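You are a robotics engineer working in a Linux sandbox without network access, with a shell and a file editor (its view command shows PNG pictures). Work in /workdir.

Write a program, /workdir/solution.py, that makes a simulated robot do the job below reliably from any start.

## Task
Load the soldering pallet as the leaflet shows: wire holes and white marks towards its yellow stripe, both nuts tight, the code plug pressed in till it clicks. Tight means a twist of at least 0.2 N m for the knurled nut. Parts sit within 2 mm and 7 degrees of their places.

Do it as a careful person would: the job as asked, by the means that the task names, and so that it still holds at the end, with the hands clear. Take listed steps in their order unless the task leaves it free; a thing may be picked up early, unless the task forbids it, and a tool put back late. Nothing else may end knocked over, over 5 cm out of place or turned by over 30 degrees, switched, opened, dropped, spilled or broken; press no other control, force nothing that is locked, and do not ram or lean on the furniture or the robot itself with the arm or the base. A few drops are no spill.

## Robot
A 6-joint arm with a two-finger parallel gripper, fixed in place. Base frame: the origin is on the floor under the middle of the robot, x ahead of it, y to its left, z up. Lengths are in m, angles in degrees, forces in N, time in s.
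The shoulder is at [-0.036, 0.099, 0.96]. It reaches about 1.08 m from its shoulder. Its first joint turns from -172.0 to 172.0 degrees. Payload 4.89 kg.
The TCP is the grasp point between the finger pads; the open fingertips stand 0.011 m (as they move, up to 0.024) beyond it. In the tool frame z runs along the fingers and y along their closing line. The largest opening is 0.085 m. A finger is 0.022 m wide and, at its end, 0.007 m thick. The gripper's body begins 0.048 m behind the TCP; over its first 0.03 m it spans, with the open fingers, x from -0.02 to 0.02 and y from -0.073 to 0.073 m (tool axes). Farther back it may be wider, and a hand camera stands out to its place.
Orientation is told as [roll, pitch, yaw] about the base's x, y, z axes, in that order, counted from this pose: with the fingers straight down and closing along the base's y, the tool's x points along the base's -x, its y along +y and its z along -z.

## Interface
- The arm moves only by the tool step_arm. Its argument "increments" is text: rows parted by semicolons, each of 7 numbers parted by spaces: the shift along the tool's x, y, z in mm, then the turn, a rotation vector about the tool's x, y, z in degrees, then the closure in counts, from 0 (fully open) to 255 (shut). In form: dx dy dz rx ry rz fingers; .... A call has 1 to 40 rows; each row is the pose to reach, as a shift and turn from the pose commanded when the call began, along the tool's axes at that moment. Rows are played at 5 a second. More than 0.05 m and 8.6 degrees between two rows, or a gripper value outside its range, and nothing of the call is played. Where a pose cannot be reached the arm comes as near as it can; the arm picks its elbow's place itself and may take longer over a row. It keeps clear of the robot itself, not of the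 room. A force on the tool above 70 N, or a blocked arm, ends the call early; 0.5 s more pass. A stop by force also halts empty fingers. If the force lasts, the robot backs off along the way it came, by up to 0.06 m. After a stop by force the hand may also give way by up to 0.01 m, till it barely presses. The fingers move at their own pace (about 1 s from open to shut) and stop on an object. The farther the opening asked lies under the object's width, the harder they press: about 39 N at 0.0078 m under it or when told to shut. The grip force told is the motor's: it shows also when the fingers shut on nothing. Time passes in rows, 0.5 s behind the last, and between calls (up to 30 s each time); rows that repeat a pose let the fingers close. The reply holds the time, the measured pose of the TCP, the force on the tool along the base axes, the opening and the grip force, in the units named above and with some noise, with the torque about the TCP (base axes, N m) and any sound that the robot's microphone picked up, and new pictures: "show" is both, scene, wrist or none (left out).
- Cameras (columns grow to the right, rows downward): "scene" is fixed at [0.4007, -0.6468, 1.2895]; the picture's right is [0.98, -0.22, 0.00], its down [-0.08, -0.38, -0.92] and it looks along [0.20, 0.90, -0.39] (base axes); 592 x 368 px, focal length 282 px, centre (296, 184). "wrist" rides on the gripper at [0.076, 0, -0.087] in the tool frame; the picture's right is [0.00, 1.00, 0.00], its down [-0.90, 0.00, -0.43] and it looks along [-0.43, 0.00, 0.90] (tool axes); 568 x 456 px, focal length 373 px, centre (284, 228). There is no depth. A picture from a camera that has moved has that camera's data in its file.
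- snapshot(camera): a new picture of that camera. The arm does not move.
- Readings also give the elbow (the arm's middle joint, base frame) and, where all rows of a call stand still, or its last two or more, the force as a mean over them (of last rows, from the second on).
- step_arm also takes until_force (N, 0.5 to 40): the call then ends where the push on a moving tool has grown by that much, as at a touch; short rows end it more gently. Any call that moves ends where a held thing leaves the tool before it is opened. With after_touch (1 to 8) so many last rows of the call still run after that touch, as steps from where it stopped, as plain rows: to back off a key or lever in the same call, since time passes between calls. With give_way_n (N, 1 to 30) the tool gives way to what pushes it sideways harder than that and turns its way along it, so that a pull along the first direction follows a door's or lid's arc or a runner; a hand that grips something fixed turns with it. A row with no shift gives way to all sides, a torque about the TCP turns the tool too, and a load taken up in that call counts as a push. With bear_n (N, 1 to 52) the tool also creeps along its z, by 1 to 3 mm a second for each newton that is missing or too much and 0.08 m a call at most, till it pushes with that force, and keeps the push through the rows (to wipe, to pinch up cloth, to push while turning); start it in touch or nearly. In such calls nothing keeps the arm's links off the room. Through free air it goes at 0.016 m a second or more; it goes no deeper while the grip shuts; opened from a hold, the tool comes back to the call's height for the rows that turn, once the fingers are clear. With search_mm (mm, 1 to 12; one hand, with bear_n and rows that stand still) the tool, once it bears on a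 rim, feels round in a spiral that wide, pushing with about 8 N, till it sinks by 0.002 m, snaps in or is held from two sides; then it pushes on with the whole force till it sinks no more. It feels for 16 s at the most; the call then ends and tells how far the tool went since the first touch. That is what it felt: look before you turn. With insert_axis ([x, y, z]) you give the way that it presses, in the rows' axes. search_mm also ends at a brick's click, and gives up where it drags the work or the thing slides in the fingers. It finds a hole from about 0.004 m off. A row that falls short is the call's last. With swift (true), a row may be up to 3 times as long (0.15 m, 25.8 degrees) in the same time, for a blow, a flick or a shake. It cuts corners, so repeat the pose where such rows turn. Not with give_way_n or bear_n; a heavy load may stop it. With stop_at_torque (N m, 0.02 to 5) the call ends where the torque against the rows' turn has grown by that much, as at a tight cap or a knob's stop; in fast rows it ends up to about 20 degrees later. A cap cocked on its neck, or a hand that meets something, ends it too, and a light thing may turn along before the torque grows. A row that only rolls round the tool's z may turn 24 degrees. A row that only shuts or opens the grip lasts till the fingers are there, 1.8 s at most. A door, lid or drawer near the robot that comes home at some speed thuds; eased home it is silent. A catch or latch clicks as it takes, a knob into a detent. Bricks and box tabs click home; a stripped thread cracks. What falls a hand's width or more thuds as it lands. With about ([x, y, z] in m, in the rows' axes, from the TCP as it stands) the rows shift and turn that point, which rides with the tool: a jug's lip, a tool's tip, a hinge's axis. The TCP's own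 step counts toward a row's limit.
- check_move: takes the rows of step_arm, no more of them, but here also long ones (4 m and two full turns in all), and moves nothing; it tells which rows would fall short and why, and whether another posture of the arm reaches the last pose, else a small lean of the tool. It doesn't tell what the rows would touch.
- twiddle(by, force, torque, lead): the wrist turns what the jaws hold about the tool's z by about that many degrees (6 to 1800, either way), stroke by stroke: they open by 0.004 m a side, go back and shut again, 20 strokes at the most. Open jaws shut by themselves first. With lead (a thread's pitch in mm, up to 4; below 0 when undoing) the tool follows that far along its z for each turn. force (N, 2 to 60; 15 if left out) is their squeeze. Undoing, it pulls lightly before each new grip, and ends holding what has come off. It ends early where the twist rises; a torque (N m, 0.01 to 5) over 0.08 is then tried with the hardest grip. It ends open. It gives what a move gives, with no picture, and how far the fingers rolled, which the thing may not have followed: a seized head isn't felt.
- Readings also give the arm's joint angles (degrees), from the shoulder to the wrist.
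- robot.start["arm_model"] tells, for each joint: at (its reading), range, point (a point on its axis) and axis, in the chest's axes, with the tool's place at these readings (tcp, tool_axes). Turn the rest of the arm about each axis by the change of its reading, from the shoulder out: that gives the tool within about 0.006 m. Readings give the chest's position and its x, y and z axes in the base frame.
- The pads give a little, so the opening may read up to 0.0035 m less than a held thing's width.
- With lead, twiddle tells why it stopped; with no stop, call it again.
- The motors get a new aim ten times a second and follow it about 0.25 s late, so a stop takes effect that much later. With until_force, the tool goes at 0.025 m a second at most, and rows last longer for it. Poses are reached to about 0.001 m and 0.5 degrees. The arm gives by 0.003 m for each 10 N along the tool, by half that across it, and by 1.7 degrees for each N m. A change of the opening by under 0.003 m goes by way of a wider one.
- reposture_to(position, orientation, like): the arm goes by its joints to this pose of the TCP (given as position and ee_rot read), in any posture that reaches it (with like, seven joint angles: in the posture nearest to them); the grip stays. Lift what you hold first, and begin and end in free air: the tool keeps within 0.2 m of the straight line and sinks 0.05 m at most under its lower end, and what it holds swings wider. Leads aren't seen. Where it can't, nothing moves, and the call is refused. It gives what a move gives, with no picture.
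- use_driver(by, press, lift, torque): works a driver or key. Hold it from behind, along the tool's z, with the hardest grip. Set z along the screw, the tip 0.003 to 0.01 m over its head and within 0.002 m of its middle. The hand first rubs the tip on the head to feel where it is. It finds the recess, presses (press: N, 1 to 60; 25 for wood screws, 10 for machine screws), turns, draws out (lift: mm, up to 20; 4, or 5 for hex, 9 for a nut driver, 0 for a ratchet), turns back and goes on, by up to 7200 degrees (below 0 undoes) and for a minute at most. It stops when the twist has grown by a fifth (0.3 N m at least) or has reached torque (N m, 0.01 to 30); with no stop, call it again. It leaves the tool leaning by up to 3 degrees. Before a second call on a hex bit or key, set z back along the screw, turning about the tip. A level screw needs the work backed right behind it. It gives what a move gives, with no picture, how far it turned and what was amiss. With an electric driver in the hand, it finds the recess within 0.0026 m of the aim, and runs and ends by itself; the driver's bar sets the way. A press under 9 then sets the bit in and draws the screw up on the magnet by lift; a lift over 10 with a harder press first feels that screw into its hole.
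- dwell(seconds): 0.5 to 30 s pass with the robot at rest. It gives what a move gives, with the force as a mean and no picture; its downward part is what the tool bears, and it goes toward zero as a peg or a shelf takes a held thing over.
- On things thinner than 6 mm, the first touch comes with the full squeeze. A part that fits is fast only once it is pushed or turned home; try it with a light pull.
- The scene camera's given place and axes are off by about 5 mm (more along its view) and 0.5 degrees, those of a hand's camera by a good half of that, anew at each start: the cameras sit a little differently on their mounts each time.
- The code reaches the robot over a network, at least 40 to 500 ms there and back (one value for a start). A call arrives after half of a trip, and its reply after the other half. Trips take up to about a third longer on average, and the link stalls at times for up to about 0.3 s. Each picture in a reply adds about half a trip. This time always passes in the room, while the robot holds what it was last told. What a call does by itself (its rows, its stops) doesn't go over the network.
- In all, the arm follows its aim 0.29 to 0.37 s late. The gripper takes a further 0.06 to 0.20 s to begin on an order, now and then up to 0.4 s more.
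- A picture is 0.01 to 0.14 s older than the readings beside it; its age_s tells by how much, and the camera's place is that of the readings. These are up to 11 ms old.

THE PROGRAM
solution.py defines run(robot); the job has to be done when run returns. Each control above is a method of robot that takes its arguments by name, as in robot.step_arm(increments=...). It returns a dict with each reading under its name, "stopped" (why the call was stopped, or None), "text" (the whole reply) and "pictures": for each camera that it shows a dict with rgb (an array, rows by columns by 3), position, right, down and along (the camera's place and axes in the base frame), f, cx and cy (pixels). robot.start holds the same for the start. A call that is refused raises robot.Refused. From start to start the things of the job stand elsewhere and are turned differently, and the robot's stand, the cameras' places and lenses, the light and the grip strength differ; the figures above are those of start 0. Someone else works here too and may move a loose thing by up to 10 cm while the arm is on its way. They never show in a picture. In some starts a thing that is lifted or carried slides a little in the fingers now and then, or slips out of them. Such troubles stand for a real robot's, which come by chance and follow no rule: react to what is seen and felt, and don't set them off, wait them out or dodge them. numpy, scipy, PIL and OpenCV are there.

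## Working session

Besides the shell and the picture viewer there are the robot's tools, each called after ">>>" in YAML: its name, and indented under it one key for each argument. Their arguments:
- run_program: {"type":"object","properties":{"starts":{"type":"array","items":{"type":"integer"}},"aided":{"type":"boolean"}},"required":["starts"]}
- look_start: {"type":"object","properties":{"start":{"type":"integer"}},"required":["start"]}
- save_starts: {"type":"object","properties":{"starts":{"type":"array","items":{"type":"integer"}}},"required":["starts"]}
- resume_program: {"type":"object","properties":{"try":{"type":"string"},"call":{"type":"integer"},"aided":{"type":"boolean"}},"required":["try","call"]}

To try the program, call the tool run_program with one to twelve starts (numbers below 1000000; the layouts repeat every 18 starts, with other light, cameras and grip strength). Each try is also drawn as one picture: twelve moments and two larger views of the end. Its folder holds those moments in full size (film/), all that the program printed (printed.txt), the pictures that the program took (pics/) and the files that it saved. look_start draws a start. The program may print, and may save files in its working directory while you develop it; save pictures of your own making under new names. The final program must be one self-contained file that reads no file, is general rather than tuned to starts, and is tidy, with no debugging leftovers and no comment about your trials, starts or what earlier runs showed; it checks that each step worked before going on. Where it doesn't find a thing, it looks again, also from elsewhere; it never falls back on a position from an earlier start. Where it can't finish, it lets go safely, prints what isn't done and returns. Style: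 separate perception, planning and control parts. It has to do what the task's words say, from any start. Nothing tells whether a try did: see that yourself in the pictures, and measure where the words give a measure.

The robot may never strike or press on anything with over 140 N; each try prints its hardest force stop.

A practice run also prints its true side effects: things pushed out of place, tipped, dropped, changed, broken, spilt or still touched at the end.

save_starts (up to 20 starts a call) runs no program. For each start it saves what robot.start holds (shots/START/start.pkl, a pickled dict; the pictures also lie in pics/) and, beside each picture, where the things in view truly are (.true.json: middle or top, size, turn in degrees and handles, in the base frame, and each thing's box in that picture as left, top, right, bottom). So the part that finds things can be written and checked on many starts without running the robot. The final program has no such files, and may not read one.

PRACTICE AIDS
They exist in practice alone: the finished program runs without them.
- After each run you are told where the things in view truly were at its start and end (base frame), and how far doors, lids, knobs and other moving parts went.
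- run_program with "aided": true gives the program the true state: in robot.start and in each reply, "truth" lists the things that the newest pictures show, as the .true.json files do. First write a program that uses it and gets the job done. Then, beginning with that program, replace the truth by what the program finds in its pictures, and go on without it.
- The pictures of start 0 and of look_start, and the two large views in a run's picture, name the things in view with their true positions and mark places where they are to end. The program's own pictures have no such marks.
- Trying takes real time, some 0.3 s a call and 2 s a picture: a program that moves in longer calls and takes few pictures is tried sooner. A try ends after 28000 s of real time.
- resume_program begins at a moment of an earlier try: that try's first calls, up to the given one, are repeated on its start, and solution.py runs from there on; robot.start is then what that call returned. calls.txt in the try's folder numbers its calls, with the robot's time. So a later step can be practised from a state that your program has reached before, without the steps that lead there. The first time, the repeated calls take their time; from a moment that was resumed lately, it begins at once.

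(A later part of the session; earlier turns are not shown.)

```bash
cd /workdir && cat dev/src/15_hand.py dev/src/20_view.py dev/src/25_fit.py
```

```text
# ---- The hand ------------------------------------------------------------------------

FULL_GAP = 0.0851
CAMERA_MOUNT = pose(turn(Y, -25.5) @ turn(Z, 90.0), [0.076, 0, -0.087])


def fingertip(gap):
    """How far the fingertips stand beyond the TCP; they swing back as they open."""
    link = 0.057
    return 0.0243 - 0.94 * (link - np.sqrt(link ** 2 - max(gap / 2 - 0.0046, 0) ** 2))


def finger_boxes(gap):
    """Pad, back and knuckle of both fingers, as (low, high) corners in the tool frame."""
    tip, boxes = fingertip(gap), []
    for half_width, inner, outer, near, far in ((11, 0, 7.3, 0, 38), (8, 7, 13, 5, 40),
                                                (19.5, 0, 24, 38, 62)):
        for side in (-1, 1):
            ys = sorted(side * (gap / 2 + y * MM) for y in (inner, outer))
            boxes.append((np.array([-half_width * MM, ys[0], tip - far * MM]),
                          np.array([half_width * MM, ys[1], tip - near * MM])))
    return boxes


def box_spheres(low, high, spacing):
    """A box as spheres (x, y, z, radius): large ones that fill it, and points on its edges."""
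    def grid(a, b):
        return np.array(list(product(*[np.linspace(p, q, int(np.ceil((q - p) / spacing - 1e-6)) + 1)
                                       for p, q in zip(a, b)])))
    low, high = np.asarray(low), np.asarray(high)
    radius = (high - low).min() / 2
    inner, outer = grid(low + radius, high - radius), grid(low, high)
    outer = outer[np.sum(np.isclose(outer, low) | np.isclose(outer, high), axis=1) >= 2]
    return np.vstack([np.c_[inner, np.full(len(inner), radius)], np.c_[outer, np.zeros(len(outer))]])


@lru_cache(maxsize=200)
def hand_spheres(gap):
    """The hand as spheres in the tool frame, finest at the fingertips."""
    boxes = finger_boxes(gap) + [([-0.02, -0.037, -0.078], [0.02, 0.037, -0.048])]
    spheres = [box_spheres(low, high, spacing) for (low, high), spacing in
               zip(boxes, (0.0055, 0.0055, 0.009, 0.009, 0.02, 0.02, 0.025))]
    shut = 1 - gap / FULL_GAP
    link = np.linspace([gap / 2 + 0.0257, fingertip(gap) - 0.0574],
                       [0.062 - 0.0065 * shut ** 2, -0.094 + 0.024 * shut], 5)
    spheres += [[x, side * y, z, 0.007] for (y, z), x, side in product(link, (-0.008, 0.008), (-1, 1))]
    spheres += [[0, 0, z, 0.046] for z in np.arange(-0.105, -0.25, -0.027)]
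    spheres += [[0.081, 0, -0.097, 0.024], [0.055, 0, -0.11, 0.016], [-0.04, 0, -0.105, 0.028]]
    return np.vstack(spheres)


# ======================================================================================
# Perception
# ======================================================================================

def ramp(values, zero, one):
    return np.clip((values - zero) / (one - zero), 0, 1)


def blur(image, sigma):
    return cv2.GaussianBlur(image, (0, 0), sigma)


def chroma(rgb):
    """Colour without brightness as complex numbers: the angle is hue, the size saturation."""
    red, green, blue = np.moveaxis(rgb, -1, 0)
    return (((red - green) / 2 ** 0.5 + 1j * (red + green - 2 * blue) / 6 ** 0.5)
            / (rgb.mean(axis=-1) + 8)).astype(np.complex64)


def lookup(image, pixels):
    """The picture's values at pixel places (n, m, 2); zero outside it."""
    return cv2.remap(image, np.ascontiguousarray(pixels, np.float32), None, cv2.INTER_LINEAR)


@dataclass
class Camera:
    """What has been learned about the hand camera: its mount and its colour cast."""
    mount: np.ndarray = field(default_factory=CAMERA_MOUNT.copy)
    gains: np.ndarray = field(default_factory=lambda: np.ones(3, np.float32))
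    table_light: float = 120.0

    def balance(self, rgb):
        """Sets the gains so that the table, the commonest warm grey, has no colour."""
        colours = blur(rgb.astype(np.float32), 2)[::3, ::3].reshape(-1, 3)
        colours = colours[(colours.min(axis=1) > 40) & (colours.max(axis=1) < 235)]
        tints = chroma(colours)
        counts, xs, ys = np.histogram2d(tints.real, tints.imag, 60, [[-0.3, 0.3], [-0.2, 0.4]])
        counts = ndimage.gaussian_filter(counts, 1.2)
        peaks = np.argwhere((counts == ndimage.maximum_filter(counts, 5))
                            & (counts > 0.3 * counts.max()))
        i, j = peaks[np.argmax(peaks[:, 1])]
        table = np.median(colours[np.abs(tints - complex(xs[i] + 0.005, ys[j] + 0.005)) < 0.03], axis=0)
        self.gains, self.table_light = (table.mean() / table).astype(np.float32), table.mean()


class View:
    """A picture of the hand camera, with the tool pose that it was taken from."""

    def __init__(self, picture, tool, gap, camera):
        self.camera, self.tool, self.gap, self.f = camera, tool, gap, picture["f"]
        self.centre = np.array([picture["cx"], picture["cy"]]) - 0.5
        self.rgb = picture["rgb"].astype(np.float32) * camera.gains
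        self._paints = {}

    @property
    def pose(self):
        return self.tool @ self.camera.mount

    @property
    def eye(self):
        return self.pose[:3, 3]

    def pixels(self, local):
        """Where points given in the camera's frame appear."""
        return local[..., :2] * (self.f / np.maximum(local[..., 2:], 0.01)) + self.centre

    def project(self, points):
        return self.pixels(apply(inverse(self.pose), points))

    def rays(self, pixels):
        flat = (np.asarray(pixels, float) - self.centre) / self.f
        return unit(np.concatenate([flat, np.ones_like(flat[..., :1])], axis=-1)) @ self.pose[:3, :3].T

    @cached_property
    def clear(self):
        """1 where the fingers are not in the way."""
        mask = np.ones(self.rgb.shape[:2], np.uint8)
        knuckles = [(np.array([-0.02, side * 0.04 - 0.035, -0.07]),
                     np.array([0.02, side * 0.04 + 0.035, -0.045])) for side in (-1, 1)]
        for low, high in finger_boxes(self.gap) + knuckles:
            corners = np.array(list(product(*zip(low, high))))
            pixels = self.pixels(apply(inverse(self.camera.mount), corners))
            cv2.fillConvexPoly(mask, cv2.convexHull(np.round(pixels).astype(np.int32)), 0)
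        return cv2.erode(mask, np.ones((7, 7), np.uint8), borderValue=0).astype(np.float32)

    @cached_property
    def tint(self):
        return chroma(blur(self.rgb, 0.7))

    @cached_property
    def light(self):
        """Brightness, as a share of that of the table nearby."""
        light = blur(self.rgb.mean(axis=-1), 0.6)
        table = (np.abs(chroma(blur(self.rgb, 2))) < 0.035) * self.clear * (light > 25)
        sums = cv2.resize(np.dstack([table * light, table]), None, fx=1 / 8, fy=1 / 8,
                          interpolation=cv2.INTER_AREA)
        sums = blur(sums, 4) + 0.1 * sums.mean(axis=(0, 1)) + [1e-3 * self.camera.table_light, 1e-3]
        return light / cv2.resize((sums[..., 0] / sums[..., 1]).astype(np.float32), light.shape[::-1])

    @cached_property
    def neutral(self):
        """White, grey and black look a little blue beside the warm table."""
        return (ramp(-chroma(blur(self.rgb, 1.2)).imag, 0.025, 0.065)
                * ramp(np.abs(self.tint), 0.34, 0.22))

    def _hue(self, hue, width, weak, strong):
        off = np.abs(np.angle(self.tint * np.complex64(np.exp(-1j * np.radians(hue))), deg=True))
        return ramp(off, width + 6, width - 6) * ramp(np.abs(self.tint), weak, strong)

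    def _filtered(self, image, operation, size):
        """A morphological filter whose window has that size on the table."""
        reach = (self.eye[2] - TABLE - 0.015) / max(-self.pose[2, 2], 0.6)
        side = int(np.clip(size * self.f / reach, 3, 120)) | 1
        return cv2.morphologyEx(image, operation, np.ones((side, side), np.uint8))

    def _paint(self, name):
        strength, light = np.abs(self.tint), self.light
        if name == "green":
            return self._hue(185, 48, 0.08, 0.24)
        if name == "gold":
            needed = 0.3 + 0.12 * ramp(light, 1.0, 0.5) - 0.15 * ramp(light, 1.2, 1.8)
            gold = self._hue(82, 26, needed - 0.12, needed + 0.12)
            glare = ramp((self.rgb / self.camera.gains)[..., 0], 225, 245)
            sheen = self.neutral * ramp(light, 1.15, 1.35) * self._filtered(gold, cv2.MORPH_DILATE, 16 * MM)
            return np.maximum(gold, 0.7 * np.maximum(glare, sheen))
        if name == "red":
            needed = 0.48 - 0.25 * ramp(light, 0.7, 1.2)
            return self._hue(18, 26, 0.65 * needed, 1.35 * needed)
        if name == "brown":
            return self._hue(36, 26, 0.08, 0.18) * ramp(strength, 0.7, 0.55)
        if name == "blue":
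            return self._hue(-107, 25, 0.18, 0.42)
        if name == "near blue":
            return self.neutral * self._filtered(self.paint("blue"), cv2.MORPH_DILATE, 12 * MM)
        if name == "hole":
            return ramp(light / (self._filtered(light, cv2.MORPH_CLOSE, 10 * MM) + 0.02), 0.85, 0.55)
        if name == "bore":
            green = np.maximum(-self.tint.real, 0)
            around = self._filtered(green, cv2.MORPH_CLOSE, 7 * MM)
            return ramp(green / (around + 0.01), 0.85, 0.55) * ramp(around, 0.12, 0.24)
        if name == "black":
            return ramp(light, 0.9, 0.6) * np.maximum(
                self.neutral, ramp(light, 0.35, 0.2) * ramp(strength, 0.34, 0.22))
        if name == "grey":
            return self.neutral * ramp(light, 0.2, 0.45)
        if name == "white":
            return self.neutral * ramp(light, 0.5, 0.9)
        if name == "metal":
            ridge = ramp(light / (self._filtered(light, cv2.MORPH_OPEN, 32 * MM) + 0.02), 1.05, 1.25)
            narrow = 1 - self._filtered(self.neutral, cv2.MORPH_OPEN, 32 * MM)
            return self.neutral * np.maximum(ridge, narrow) * ramp(light, 0.4, 0.7)
        if name == "shank":
            return 0.5 - 0.5 * self.paint("red")
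        if name == "rest":
            return np.maximum(self.paint("black"), 0.5 * self.paint("green"))
        if name == "table":
            return (1 - self.neutral) * (1 - 0.5 * ramp(strength, 0.1, 0.2))
        if name == "sheet":
            return 0.6 - 0.6 * (1 - self.neutral) * ramp(strength, 0.2, 0.1)
        return np.full_like(light, 0.5)

    def paint(self, name):
        """How surely each pixel shows that paint, from 0 to 1."""
        if name not in self._paints:
            self._paints[name] = self._paint(name).astype(np.float32)
        return self._paints[name]

    def evidence(self, name):
        """From -1 to 1: what each pixel says for that paint."""
        if ("evidence", name) not in self._paints:
            self._paints["evidence", name] = (2 * self.paint(name) - 1) * self.clear
        return self._paints["evidence", name]


# ---- Fitting a shape to pictures -----------------------------------------------------

def agreement(shape, poses, views, most=400):
    """For each pose, roughly: the area that looks as the shape would, less the area that doesn't."""
    spots = shape.spots
    kept = np.random.default_rng(0).permutation(len(spots.points))[:most]
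    points, normals = spots.points[kept].astype(np.float32), spots.normals[kept].astype(np.float32)
    areas, paints = spots.areas[kept].astype(np.float32), spots.paints[kept]
    score, shown = np.zeros(len(poses)), np.zeros(len(poses))
    for view in views:
        relative = (inverse(view.pose) @ poses).astype(np.float32)
        local = apply(relative, points)
        eyes = inverse(relative)[:, :3, 3].astype(np.float32)
        facing = eyes @ normals.T - np.sum(points * normals, axis=1)
        weights = np.maximum(facing, 0) * areas / np.maximum(local[..., 2], 0.05)
        pixels = view.pixels(local)
        for paint in np.unique(paints):
            mine = paints == paint
            score += np.sum(weights[:, mine] * lookup(view.evidence(paint), pixels[:, mine]), axis=1)
        shown += weights.sum(axis=1)
    sunk = TABLE - 1.2 * MM - apply(poses, shape.corners)[..., 2].min(axis=1)
    return score - shown * 0.04 * np.maximum(sunk / MM, 0)


def unhidden(shape, T, points, view, screens):
    """Which of a shape's points the view shows, past the fingers, itself and other things."""
    world = apply(T, points)
    seen = lookup(view.clear, view.project(world)[None])[0] > 0.99
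    seen[seen] = ~shape.hides(points[seen], apply(inverse(T), view.eye))
    for thing in screens:
        seen[seen] = ~thing.hides(world[seen], view.eye)
    return seen


def coverage(shape, T, views, screens=()):
    """Agreeing less disagreeing area, the area shown, and the area that faces the views."""
    spots, totals = shape.spots, np.zeros(3)
    for view in views:
        facing = np.sum(unit(apply(inverse(T), view.eye) - spots.points) * spots.normals, axis=1)
        weights = np.maximum(facing, 0) * spots.areas
        seen = (facing > 0) & unhidden(shape, T, spots.points, view, screens)
        for paint in np.unique(spots.paints[seen]):
            mine = seen & (spots.paints == paint)
            pixels = view.project(apply(T, spots.points[mine]))
            totals[0] += weights[mine] @ lookup(view.evidence(paint), pixels[None])[0]
        totals[1:] += weights[seen].sum(), weights.sum()
    return totals


def climb(shape, poses, views, shift, spin, rounds=14, tries=24, most=400, freedom=(1, 1, 1, 1, 1, 1)):
    """Improves each pose by random steps that shrink. Gives the poses and their scores."""
    random = np.random.default_rng(0)
    centring = pose(position=shape.middle)
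    poses = poses @ centring
    lengths = np.maximum(np.linalg.norm((shape.high - shape.low) * (1 - np.eye(3)), axis=1), 0.02)
    spins = np.radians(spin) * lengths.min() / lengths
    for size in np.geomspace(1, 0.08, rounds):
        steps = random.normal(size=(len(poses), tries, 6)) * size
        steps *= random.random(steps.shape) < 0.6
        steps[:, 0] = 0
        steps[..., :3] *= shift
        steps[..., 3:] = (steps[..., 3:] * spins) @ np.swapaxes(poses[:, :3, :3], 1, 2)
        trials = nudged(np.repeat(poses, tries, axis=0), (steps * freedom).reshape(-1, 6))
        scores = agreement(shape, trials @ inverse(centring), views, most).reshape(len(poses), tries)
        poses = trials.reshape(len(poses), tries, 4, 4)[np.arange(len(poses)), scores.argmax(axis=1)]
    return poses @ inverse(centring), scores.max(axis=1)


@dataclass
class Matches:
    """Points on a shape's edges, each with the line in a picture that it should lie on."""
    view: View
    points: np.ndarray
    normals: np.ndarray
    offsets: np.ndarray
    weights: np.ndarray
    paints: np.ndarray


def match_edges(shape, T, view, reach, screens=()):
    """Looks for the shape's visible edges within `reach` pixels of where they should be."""
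    edges, eye = shape.edges, apply(inverse(T), view.eye)
    facing = np.einsum("nkj,nj->nk", edges.normals, unit(eye - edges.points))
    outline = facing.min(axis=1) < 0.08
    bend = angle(edges.normals[:, 0], edges.normals[:, 1])
    crease = ~outline & (bend > 45)
    kept = (facing.max(axis=1) > 0.08) & (outline | crease | (bend < 1))
    kept &= ~np.isin(edges.paints, ("pin", "table"))
    kept &= ~outline | (bend > 45) | (facing.min(axis=1) > -0.4)
    kept &= unhidden(shape, T, edges.points, view, screens)
    if not kept.any():
        return None
    points, tangents = edges.points[kept], edges.tangents[kept]
    pixels = view.project(apply(T, points))
    along = unit(view.project(apply(T, points + 1e-4 * tangents)) - pixels)
    turned = np.where(facing[kept, 0] >= facing[kept, 1], 1, -1) * np.where(bend[kept] < 1, 0, 1)
    normals = along[:, ::-1] * [-1, 1] * np.where(turned < 0, -1, 1)[:, None]

    steps = np.arange(-reach - 2, reach + 2.1, 0.5)
    lines = pixels[:, None] + steps[:, None] * normals[:, None]
    profile = np.mean([lookup(view.rgb, lines + shift * along[:, None]) for shift in (-1, 0, 1)], axis=0)
    change = np.linalg.norm(profile[:, 6:-2] - profile[:, 2:-6], axis=-1)
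    inside = np.zeros(lines.shape[:2])
    for paint in np.unique(edges.paints[kept]):
        mine = edges.paints[kept] == paint
        inside[mine] = lookup(view.paint(paint), lines[mine])
    leaving = np.where(crease[kept, None], 0.3 * inside[:, :-8] * inside[:, 8:],
                       np.clip(inside[:, :-8] - inside[:, 8:], 0, 1))
    steps = steps[4:-4]
    peaks = (change == ndimage.maximum_filter1d(change, 3, axis=1)) & (np.abs(steps) < reach)
    strength = peaks * change / (change + 25) * (0.15 + leaving)
    best = np.argmax(strength * np.exp(-0.5 * (steps / reach) ** 2), axis=1).clip(1, len(steps) - 2)
    rows = np.arange(len(best))
    before, at, after = (change[rows, best + i] for i in (-1, 0, 1))
    shift = steps[best] + 0.25 * np.clip((after - before) / (2 * at - before - after + 1e-6), -1, 1)
    return Matches(view, points, normals, np.sum(pixels * normals, axis=1) + shift,
                   strength[rows, best], edges.paints[kept])


def edge_errors(T, matches):
    """Pixel errors, and their change with the pose and with the camera's mount."""
    view, world = matches.view, apply(T, matches.points)
    local = apply(inverse(view.pose), world)
    errors = matches.offsets - np.sum(view.pixels(local) * matches.normals, axis=1)
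    slope = np.c_[matches.normals, -np.sum(matches.normals * local[:, :2], axis=1) / local[:, 2]]
    slope *= view.f / local[:, 2:]
    outer = slope @ view.pose[:3, :3].T
    return errors, np.c_[outer, np.cross(world - T[:3, 3], outer), -slope, -np.cross(local, slope)]


@dataclass
class Fit:
    """A pose, with the share of edges and of area that bear it out."""
    pose: np.ndarray
    edges: float
    area: float
    shown: float
    in_view: float
    merit: float = 0.0


FREE = (0.02, 0.02, 0.02, 30, 30, 30)
STANDING = (0.02, 0.02, 1e-6, 1e-3, 1e-3, 30)


def refine(shape, T, views, spread=FREE, screens=(), reaches=(5, 3, 2), axes=np.eye(3), calibrate=False):
    """Lays the shape's edges onto those in the views.

    `spread` is how far the pose may be off: along the three axes, and in degrees about
    them. With `calibrate`, the camera's mount is corrected as well."""
    spread = block_diag(axes * spread[:3], axes * np.radians(spread[3:]),
                        np.diag([0.004] * 3 + [0.01] * 3) * calibrate)
    moved, support = np.zeros(12), 0.0
    for reach in reaches:
        found = [m for m in (match_edges(shape, T, view, reach, screens) for view in views) if m]
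        if not found:
            break
        trust = np.concatenate([m.weights for m in found])
        for scale in (0.6 * reach, 0.4 * reach, 0.3 * reach, 0.25 * reach):
            errors, slopes = map(np.concatenate, zip(*[edge_errors(T, m) for m in found]))
            weights = trust / (1 + (errors / scale) ** 2) ** 2
            slopes = slopes @ spread
            step = np.linalg.solve(slopes.T @ (weights[:, None] * slopes) + np.eye(12),
                                   slopes.T @ (weights * errors) - moved)
            moved += step
            step = spread @ step
            T = nudged(T, step[:6])
            if calibrate:
                views[0].camera.mount = views[0].camera.mount @ nudged(pose(), step[6:])
        _, kind, counts = np.unique(np.concatenate([m.paints for m in found]),
                                    return_inverse=True, return_counts=True)
        support = np.average((np.abs(errors) < 1) & (trust > 0.06), weights=counts[kind] ** -0.5)
    score, shown, facing = coverage(shape, T, views, screens)
    return Fit(T, support, score / max(shown, 1e-9), shown, shown / max(facing, 1e-9))


def resting_turns(shape, up, step=15.0):
    """The rotations with which the shape lies with that direction up, at each heading."""
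    headings = np.arange(0, 1 if shape.round and abs(up[2]) == 1 else 360, step)
    return turn(Z, headings) @ turn_onto(up, Z)


def look_alikes(shape, T):
    """The poses in which the bulk of the shape would fill nearly the same space."""
    corners = shape.bulk.corners
    turns, size = [np.eye(3), turn(X, 180.0)], np.ptp(corners, axis=0)
    if not shape.round:
        turns = [R for R in Rotation.create_group("O").as_matrix()
                 if np.abs(np.abs(R) @ size - size).max() < 9 * MM]
    centre = pose(position=corners.mean(axis=0))
    return T @ centre @ pose(np.array(turns)) @ inverse(centre)


def best_apart(shape, poses, scores, count):
    """The best poses that are turned clearly differently from each other."""
    kept = []
    for T in poses[np.argsort(-scores)]:
        if len(kept) < count and all(shape.turn_between(T, other) > 25 for other in kept):
            kept.append(T)
    return np.array(kept)


def rank(shape, poses, views, screens=()):
    """Fits from these first guesses, the likeliest first."""
    fits = [refine(shape, T, views, screens=screens) for T in poses]
    usual = max(np.median([fit.shown for fit in fits]), 1e-9)
    for fit in fits:
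        sunk = max(TABLE - apply(fit.pose, shape.corners)[:, 2].min(),
                   *[thing.depth(apply(fit.pose, shape.spots.points)).max() for thing in screens], 0)
        lying = angle(shape.rests @ fit.pose[:3, :3].T, Z).min() < 5
        fit.merit = (fit.edges + fit.area * min(fit.shown / usual, 1.1) + 0.04 * lying
                     - 0.04 * np.clip(sunk / MM - 1.5, 0, 10))
    return sorted(fits, key=lambda fit: -fit.merit)


def search(shape, point, views, screens=(), heading=None):
    """The fits of a shape that lies anyhow close to a point, the likeliest first.

    A board or the bar needs the heading of its x axis."""
    centring = pose(position=-shape.middle)
    guesses, tumbled = [], Rotation.random(150, 0).as_matrix()
    resting = [resting_turns(shape, up) for up in shape.rests]
    if heading is not None:
        ways = turn_onto(X, heading) @ turn(Z, np.array([0.0] if len(shape.twins) > 1 else [0.0, 180.0]))
        tumbled = np.concatenate([way @ turn(X, np.arange(15.0, 360, 30)) for way in ways])
        resting = [ways @ turn(X, np.degrees(np.arctan2(up[1], up[2]))) for up in shape.rests]
        guesses = list(pose(np.concatenate(resting), point) @ centring)
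    for turns in resting + [tumbled]:
        seeds, scores = climb(shape, pose(turns, point) @ centring, views, 5 * MM, 0, rounds=5, tries=8)
        free = turns is tumbled
        seeds = best_apart(shape, seeds, scores, 8 if free else 2)
        guesses += list(climb(shape, seeds, views, 3 * MM, 15, freedom=(1, 1, 1, free, free, 1))[0])
    fits = rank(shape, guesses, views, screens)
    seeds, scores = climb(shape, look_alikes(shape, fits[0].pose), views, 1.5 * MM, 0, rounds=5)
    fits += rank(shape, seeds[np.argsort(-scores)[:4]], views, screens)
    fits = rank(shape, best_apart(shape, np.array([fit.pose for fit in fits]),
                                  np.array([fit.merit for fit in fits]), 4), views, screens)
    if shape.radius > 0.1:
        slides = pose(position=np.arange(-28, 29, 4)[:, None] * MM * X)
        fits[0] = rank(shape, fits[0].pose @ slides, views, screens)[0]
    return fits
```

```bash
cd /workdir && cat dev/src/30_survey.py dev/src/40_kin.py
```

```text
# ---- Finding things on the table -----------------------------------------------------

class Chart:
    """The table from above, pieced together from views."""
    CELL = 2 * MM

    def __init__(self, views, low, high):
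        self.views, self.low = views, np.asarray(low, float)
        self.cells = np.stack(np.meshgrid(*[np.arange(a, b, self.CELL) for a, b in zip(low, high)]), -1)
        self._pixels = {}

    def layer(self, paints, height):
        """How surely each cell shows one of the paints at that height over the table."""
        if height not in self._pixels:
            points = np.dstack([self.cells, np.full(self.cells.shape[:2], TABLE + height)])
            self._pixels[height] = [view.project(points).astype(np.float32) for view in self.views]
        total, weight = 0.0, 0.05
        for view, pixels in zip(self.views, self._pixels[height]):
            total = total + lookup(np.max([view.paint(p) for p in paints], axis=0) * view.clear, pixels)
            weight = weight + lookup(view.clear, pixels)
        return total / weight

    def footprint(self, outlines, margin):
        """1 in the cells that lie within the margin of any set of points, seen from above."""
        mask = np.zeros(self.cells.shape[:2], np.uint8)
        for points in outlines:
            cells = np.round((points[:, :2] - self.low) / self.CELL).astype(np.int32)
            cv2.fillConvexPoly(mask, cv2.convexHull(cells), 1)
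        return cv2.dilate(mask, np.ones((2 * round(margin / self.CELL) + 1,) * 2, np.uint8))

    def patches(self, layer, size, rim, step, count, apart=0.75):
        """Level poses of the rectangles that stand out most from a rim around them."""
        inner, outer = (tuple(int(round(side / self.CELL)) | 1 for side in sides)
                        for sides in (size, np.add(size, 2 * rim)))
        side = int(np.hypot(*layer.shape))
        found = []
        for heading in np.arange(0, 180, step):
            warp = cv2.getRotationMatrix2D(np.array(layer.shape[::-1]) / 2, heading, 1)
            warp[:, 2] += (side - np.array(layer.shape[::-1])) / 2
            turned = cv2.warpAffine(layer, warp, (side, side))
            core, whole = (cv2.boxFilter(turned, -1, box, normalize=False) for box in (inner, outer))
            score = core / np.prod(inner) - 0.8 * (whole - core) / (np.prod(outer) - np.prod(inner))
            peaks = np.argwhere((score == cv2.dilate(score, np.ones((7, 7)))) & (score > 0.15))
            cells = np.c_[peaks[:, ::-1], np.ones(len(peaks))] @ cv2.invertAffineTransform(warp).T
            found += [(score[tuple(peak)], heading, self.low + self.CELL * cell)
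                      for peak, cell in zip(peaks, cells)]
        kept = []
        for _, heading, place in sorted(found, key=lambda item: -item[0]):
            T = pose(turn(Z, heading), [*place, TABLE])
            if all(np.any(np.abs((inverse(other) @ T)[:2, 3]) > apart * np.asarray(size)) for other in kept):
                kept.append(T)
            if len(kept) == count:
                break
        return kept


def best_views(views, point, count):
    """The nearest views that have the point well inside the picture."""
    def showing(view):
        around = view.project(point[None])[0] + 14 * np.array([[[0, 0], [1, 1], [1, -1], [-1, 1], [-1, -1]]])
        return lookup(view.clear, around).min() > 0.5
    return sorted(filter(showing, views), key=lambda view: np.linalg.norm(view.eye - point))[:count]


def settle(shape, seeds, views, shift=8 * MM, spin=10, screens=()):
    """The best fit of a shape that stands on the table, from rough poses."""
    seeds, scores = climb(shape, np.array(seeds), views, shift, spin, most=1500, freedom=(1, 1, 0, 0, 0, 1))
    return refine(shape, seeds[np.argmax(scores)], views, STANDING, screens)


def find_standing(shape, chart, screens=()):
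    """The fit of a large thing that stands on the table, or None."""
    bulk = shape.bulk
    layer = chart.layer(np.unique(shape.spots.paints[shape.spots.areas > 1e-5]), bulk.high)
    size = np.ptp(bulk.outline, axis=0)
    places = chart.patches(layer, size, 10 * MM, 6, 8, apart=0.15)
    places = [T for T in places if all(thing.depth(T[None, :3, 3] + 2 * MM * Z) < 0 for thing in screens)]
    if not places:
        return None
    seeds = [T @ pose(turn(Z, half)) for T in places[:4] for half in (0.0, 180.0)]
    fits = [settle(shape, seeds[i:i + 2], chart.views, screens=screens) for i in range(0, len(seeds), 2)]
    best = max(fits, key=lambda fit: fit.edges + fit.area)
    return best if best.edges + best.area > 0.5 else None


def find_leaflet(views, near):
    """The leaflet that leans away from the robot behind a point of the table."""
    seeds = np.array([pose(turn(Z, -90.0), [near[0] + ahead, near[1] + aside, TABLE]) for ahead, aside
                      in product(np.arange(0.08, 0.3, 0.02), np.arange(-0.12, 0.13, 0.04))])
    return settle(LEAFLET, seeds[np.argsort(-agreement(LEAFLET, seeds, views))[:4]], views, 15 * MM, 4)


# For each part: its paints, the heights to look at, the patch that it makes, the rim, the angle step.
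SIGNS = {BAR: (("metal",), (0.012, 0.025), (0.272, 0.016), 0.01, 2),
         BOARD: (("green", "gold"), (0.014,), (0.046, 0.064), 0.008, 10),
         NUT: (("gold",), (0.01, 0.024), (0.02, 0.02), 0.012, 180),
         TERMINAL: (("green",), (0.012,), (0.014, 0.014), 0.014, 180),
         RELAY: (("blue", "near blue"), (0.012,), (0.016, 0.016), 0.014, 180),
         PLUG: (("red",), (0.022,), (0.012, 0.012), 0.014, 180)}


def find_parts(shape, chart, count, known, anywhere=False):
    """Up to `count` parts of one kind that are not among the things already known.

    Unless `anywhere` is set, it doesn't look on things of the part's own colour."""
    paints, heights, size, rim, step = SIGNS[shape]
    explained = [apply(thing.pose, prism.corners) for thing in known for prism in thing.shape.prisms
                 if prism.paint == "sheet" or prism.paint in paints and prism.sphere[1] > 7 * MM
                 and (thing.shape is shape or not anywhere and thing.shape is not BOARD
                      or not anywhere and not prism.flat)]
    open_ = 1 - chart.footprint(explained, 4 * MM)
    places = []
    for height in heights:
        layer = chart.layer(paints, height) * open_
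        if shape is BOARD:
            under_bar = chart.footprint([thing.corners for thing in known if thing.shape is BAR], 6 * MM)
            layer = np.where(under_bar, cv2.morphologyEx(layer, cv2.MORPH_CLOSE, np.ones((15, 15))), layer)
        if size[0] < 0.03 and not anywhere:
            layer -= np.minimum(layer, cv2.dilate(cv2.erode(layer, np.ones((19, 19))), np.ones((31, 31))))
        places += [shifted(T, height * Z) for T in chart.patches(layer, size, rim, step, count + 2)]
    found = []
    for T in places:
        point, views = T[:3, 3], best_views(chart.views, T[:3, 3], 9 if shape is BAR else 4)
        if not views or any(np.linalg.norm(point - thing.centre) < size[1] for thing in found):
            continue
        fit = search(shape, point, views, near(known, point, shape.radius + 0.03),
                     heading=T[:3, 0] if step < 180 else None)[0]
        thing = Thing(shape, fit.pose, fit.merit)
        if lookup(open_.astype(np.float32), (thing.centre[None, None, :2] - chart.low) / chart.CELL) > 0.5:
            found.append(thing)
    kept = [thing for thing in known if thing.shape is shape]
    before = len(kept)
    for thing in sorted(found, key=lambda thing: -thing.merit):
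        if thing.merit > 0.8 and all(np.linalg.norm(thing.centre - other.centre) > 0.7 * size[1] for other in kept):
            kept.append(thing)
    return kept[before:before + count]


def near(things, point, reach):
    return [thing for thing in things if np.linalg.norm(thing.centre - point) < thing.shape.radius + reach]


class Surface:
    """A level surface that parts may be set down on, from a mask of its free cells."""

    def __init__(self, chart, free, height):
        self.chart = chart
        self.room = cv2.distanceTransform(np.pad(free, 1), cv2.DIST_L2, 5)[1:-1, 1:-1] * chart.CELL
        spots = chart.cells[::5, ::5][self.room[::5, ::5] > 0.025]
        self.spots = np.c_[spots, np.full(len(spots), height)]

    def space(self, points):
        """How far points are from the nearest thing, seen from above."""
        cells = np.round((points[..., :2] - self.chart.low) / self.chart.CELL).astype(int)
        cells = np.clip(cells, 0, np.array(self.room.shape[::-1]) - 1)
        return self.room[cells[..., 1], cells[..., 0]]


def free_surfaces(chart, things):
    """The bare table between the things, and the free tops of the two blocks."""
    standing = np.vstack([thing.corners[thing.corners[:, 2] < TABLE + 4 * MM] for thing in things])
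    levels = [(TABLE, (blur(chart.layer(("table",), 0.0), 2) > 0.5) & chart.footprint([standing], 0))]
    levels += [(thing.corners[:, 2].max(), chart.footprint([thing.corners], 12 * MM))
               for thing in things if thing.shape in FURNISHINGS[:2]]
    return [Surface(chart, free & (1 - chart.footprint(
        [thing.corners for thing in things if thing.corners[:, 2].max() > height + 0.5 * MM], 0)), height)
        for height, free in levels]


# ======================================================================================
# Planning
# ======================================================================================

class Kinematics:
    """Closed-form inverse kinematics of the arm, elbow up, from the robot's own arm model."""

    def __init__(self, start):
        model = start["arm_model"]
        joints = [0, 1, 3, 4, 5, 6]
        points = np.array(model["point"])[joints] + start["chest position"]
        side = unit(model["axis"][1])
        self.limits = np.array(model["range"], float)[joints]
        self.shoulder = points[0]
        self.upper, self.fore = (np.linalg.norm(np.cross(points[i + 1] - points[i], side))
                                 for i in (1, 2))
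        self.elbow_offset = (points[2] - points[0]) @ side
        self.wrist_offset = (points[4] - points[0]) @ side
        self.wrist_link = abs((points[5] - points[4]) @ unit(model["axis"][5]))
        tcp = np.array(model["tcp"]) + start["chest position"]
        self.tool_length = (tcp - points[4]) @ unit(model["axis"][6])

    def _wrist(self, position, forward):
        centre = position - self.tool_length * forward - self.shoulder
        radius = np.maximum(np.hypot(centre[..., 0], centre[..., 1]), self.wrist_offset)
        swing = np.arctan2(centre[..., 1], centre[..., 0]) - np.arcsin(self.wrist_offset / radius)
        out = np.stack([np.cos(swing), np.sin(swing), 0 * swing], axis=-1)
        side = np.cross(Z, out)
        return centre, swing, out, side, unit(np.cross(forward, side))

    def solve(self, tools):
        """Joint angles, whether they can be taken, and spheres along the links."""
        forward = tools[..., :3, 2]
        centre, swing, out, side, link = self._wrist(tools[..., :3, 3], forward)
        knuckle = centre - self.wrist_link * link
        along, up = np.sum(knuckle * out, axis=-1), knuckle[..., 2]
        bend = np.arccos(np.clip((along ** 2 + up ** 2 - self.upper ** 2 - self.fore ** 2)
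                                 / (2 * self.upper * self.fore), -1, 1))
        lift = np.arctan2(along, up) - np.arctan2(self.fore * np.sin(bend),
                                                  self.upper + self.fore * np.cos(bend))
        pitch = lift + bend + np.arctan2(link[..., 2], np.sum(link * out, axis=-1))
        yaw = np.arccos(np.clip(np.sum(forward * side, axis=-1), -1, 1))
        roll = np.arctan2(np.sum(tools[..., :3, 0] * np.cross(link, forward), axis=-1),
                          -np.sum(tools[..., :3, 0] * link, axis=-1))
        joints = np.degrees(np.stack([swing, lift, bend, pitch, yaw, roll], axis=-1))
        low = np.maximum(self.limits[:, 0] + 2, [-180, -180, 16, -180, 22, -180])
        high = np.minimum(self.limits[:, 1] - 2, [180, 180, 180, 270, 158, 180])
        usable = np.all((joints > low) & (joints < high), axis=-1)

        elbow = self.upper * (np.sin(lift)[..., None] * out + np.cos(lift)[..., None] * Z)
        elbow = elbow + self.elbow_offset * side
        forearm_end = knuckle - (self.wrist_offset - self.elbow_offset) * side
        links = [centre + 0.015 * link, centre - 0.05 * link, knuckle - 0.015 * link,
                 knuckle - 0.06 * side, forearm_end - 0.015 * side]
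        links += [forearm_end + share * (elbow - forearm_end) for share in (0.2, 0.4, 0.7, 1.0)]
        return joints, usable, np.stack(links, axis=-2) + self.shoulder

    def sweep(self, A, B, steps):
        """Poses from A to B in a straight line, with the last joint inside its range."""
        share = np.arange(1, steps + 1) / steps
        position = A[:3, 3] + share[:, None] * (B[:3, 3] - A[:3, 3])
        forward = blend(pose(), pose(turn_onto(A[:3, 2], B[:3, 2])), share)[:, :3, :3] @ A[:3, 2]
        first, last = np.radians(self.solve(np.array([A, B]))[0][:, 5])
        roll = (first + share * (last - first))[:, None]
        link = self._wrist(position, forward)[4]
        across = np.sin(roll) * np.cross(link, forward) - np.cos(roll) * link
        return pose(np.stack([across, np.cross(forward, across), forward], axis=-1), position)


@dataclass
class Obstacle:
    """A box, or the upright cylinder inside it."""
    pose: np.ndarray
    half: np.ndarray
    round: bool = False

    @classmethod
    def between(cls, frame, low, high, round_=False):
        low, high = np.asarray(low, float), np.asarray(high, float)
        return cls(frame @ pose(position=(low + high) / 2), (high - low) / 2, round_)

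    def gaps(self, points):
        """Signed distance of points to the obstacle."""
        local = (points - self.pose[:3, 3]) @ self.pose[:3, :3]
        a, b, c = (np.abs(local[..., i]) - self.half[i] for i in range(3))
        if self.round:
            a, b = np.hypot(local[..., 0], local[..., 1]) - self.half[0], -1.0
        outside = np.sqrt(sum(np.maximum(over, 0) ** 2 for over in (a, b, c)))
        return outside + np.minimum(np.maximum(np.maximum(a, b), c), 0)


def obstacles_of(things):
    return [Obstacle.between(thing.pose @ solid.frame, [*solid.outline.min(axis=0), solid.low],
                             [*solid.outline.max(axis=0), solid.high], len(solid.outline) > 4)
            for thing in things for solid in thing.shape.solids]


def floor_at(height):
    """Everything under that height, in front of the robot."""
    return Obstacle.between(pose(), [0.1, -1.5, 0], [2, 1.5, height])


def clearance(centres, radii, obstacles, far):
    """The least gap between each set of spheres (n, m, 3) and the obstacles, up to `far`."""
    least = np.full(len(centres), far)
    if not len(centres):
        return least
    middle = centres.mean(axis=1)
    spread = (np.linalg.norm(centres - middle[:, None], axis=-1) + radii).max(axis=1)
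    for obstacle in obstacles:
        near = obstacle.gaps(middle) - spread < least
        if near.any():
            least[near] = np.minimum(least[near], (obstacle.gaps(centres[near]) - radii).min(axis=1))
    return least


LINK_RADIUS = 0.056


class Mover:
    """Finds tool poses and ways that the arm can take without touching anything."""

    def __init__(self, kinematics):
        self.kinematics = kinematics

    def room(self, tools, gap, obstacles, load=None, far=0.03):
        """The gap that arm, hand and load keep to the obstacles; -1 where the arm can't go."""
        tools = np.asarray(tools).reshape(-1, 4, 4)
        _, usable, links = self.kinematics.solve(tools)
        room = np.where(usable, clearance(links, LINK_RADIUS, obstacles, far), -1.0)
        spheres = hand_spheres(round(gap, 4))
        groups = [spheres[spheres[:, 2] < -0.03], spheres[spheres[:, 2] >= -0.03]]
        if load is not None:
            groups.append(np.c_[load, np.zeros(len(load))])
        for group in groups:
            open_ = room > -0.004
            room[open_] = np.minimum(room[open_], clearance(apply(tools[open_], group[:, :3]),
                                                            group[:, 3], obstacles, far))
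        return room

    def effort(self, start, tools):
        """How far the joints have to turn, in degrees, the last one counting half."""
        change = self.kinematics.solve(tools)[0] - self.kinematics.solve(start)[0]
        return np.abs(change * [1, 1, 1, 1, 1, 0.5]).max(axis=-1)

    def _leg(self, A, B):
        steps = max(1, int(np.ceil(distance(A, B) / 0.04)))
        while True:
            rows = self.kinematics.sweep(A, B, steps)
            if turn_between(np.concatenate([A[None], rows[:-1]]), rows).max() < 8.2:
                return rows
            steps += 1 + steps // 8

    def route(self, start, goal, gap, obstacles, load=None, margin=0.012):
        """Rows from start to goal: straight if that is free, else over raised corners."""
        end_room = self.room([start, goal], gap, obstacles, load)
        if end_room[1] < -0.5:
            return None
        inward = [unit((self.kinematics.shoulder - T[:3, 3]) * [1, 1, 0]) for T in (start, goal)]
        base = max(start[2, 3], goal[2, 3])
        ways = [[]]
        for rise, pull, upright in product((0.0, 0.03, 0.07, 0.13, 0.2), (0.0, 0.05, 0.14), (0, 1)):
            corners = [shifted(T, (base + rise - T[2, 3]) * Z + pull * way)
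                       for T, way in zip((start, goal), inward)]
            if upright:
                corners[1:1] = [pose(turn_onto(T[:3, 2], -Z) @ T[:3, :3], T[:3, 3])
                                for T in corners]
            ways.append(corners)
        for corners in ways:
            stops = [start]
            for stop in corners + [goal]:
                if distance(stops[-1], stop) > 1e-4 or turn_between(stops[-1], stop) > 0.1:
                    stops.append(stop)
            if len(stops) == 1:
                return goal[None]
            rows = np.concatenate([self._leg(A, B) for A, B in zip(stops, stops[1:])])
            if not self.kinematics.solve(rows)[1].all():
                continue
            before = np.concatenate([start[None], rows[:-1]])
            samples = np.concatenate([blend(A, B, [0.35, 0.7, 1]) for A, B in zip(before, rows)])
            needed = np.minimum.reduce([np.full(len(samples), margin)] + [
                room - 0.001 + 0.15 * distance(samples, T) for room, T in zip(end_room, (start, goal))])
            if np.all(self.room(samples, gap, obstacles, load) >= needed):
                return rows
        return None

    def viewpoints(self, target, direction, reach, above=8.0):
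        """Tool poses from which the camera sees the target, looking along the direction.

        The target appears `above` degrees over the picture's centre, clear of the fingers."""
        aimed = turn_onto(Z, direction) @ turn(Z, np.arange(0, 360, 15.0)) @ turn(X, -above)
        return pose(aimed, target - reach * unit(direction)) @ inverse(CAMERA_MOUNT)
```

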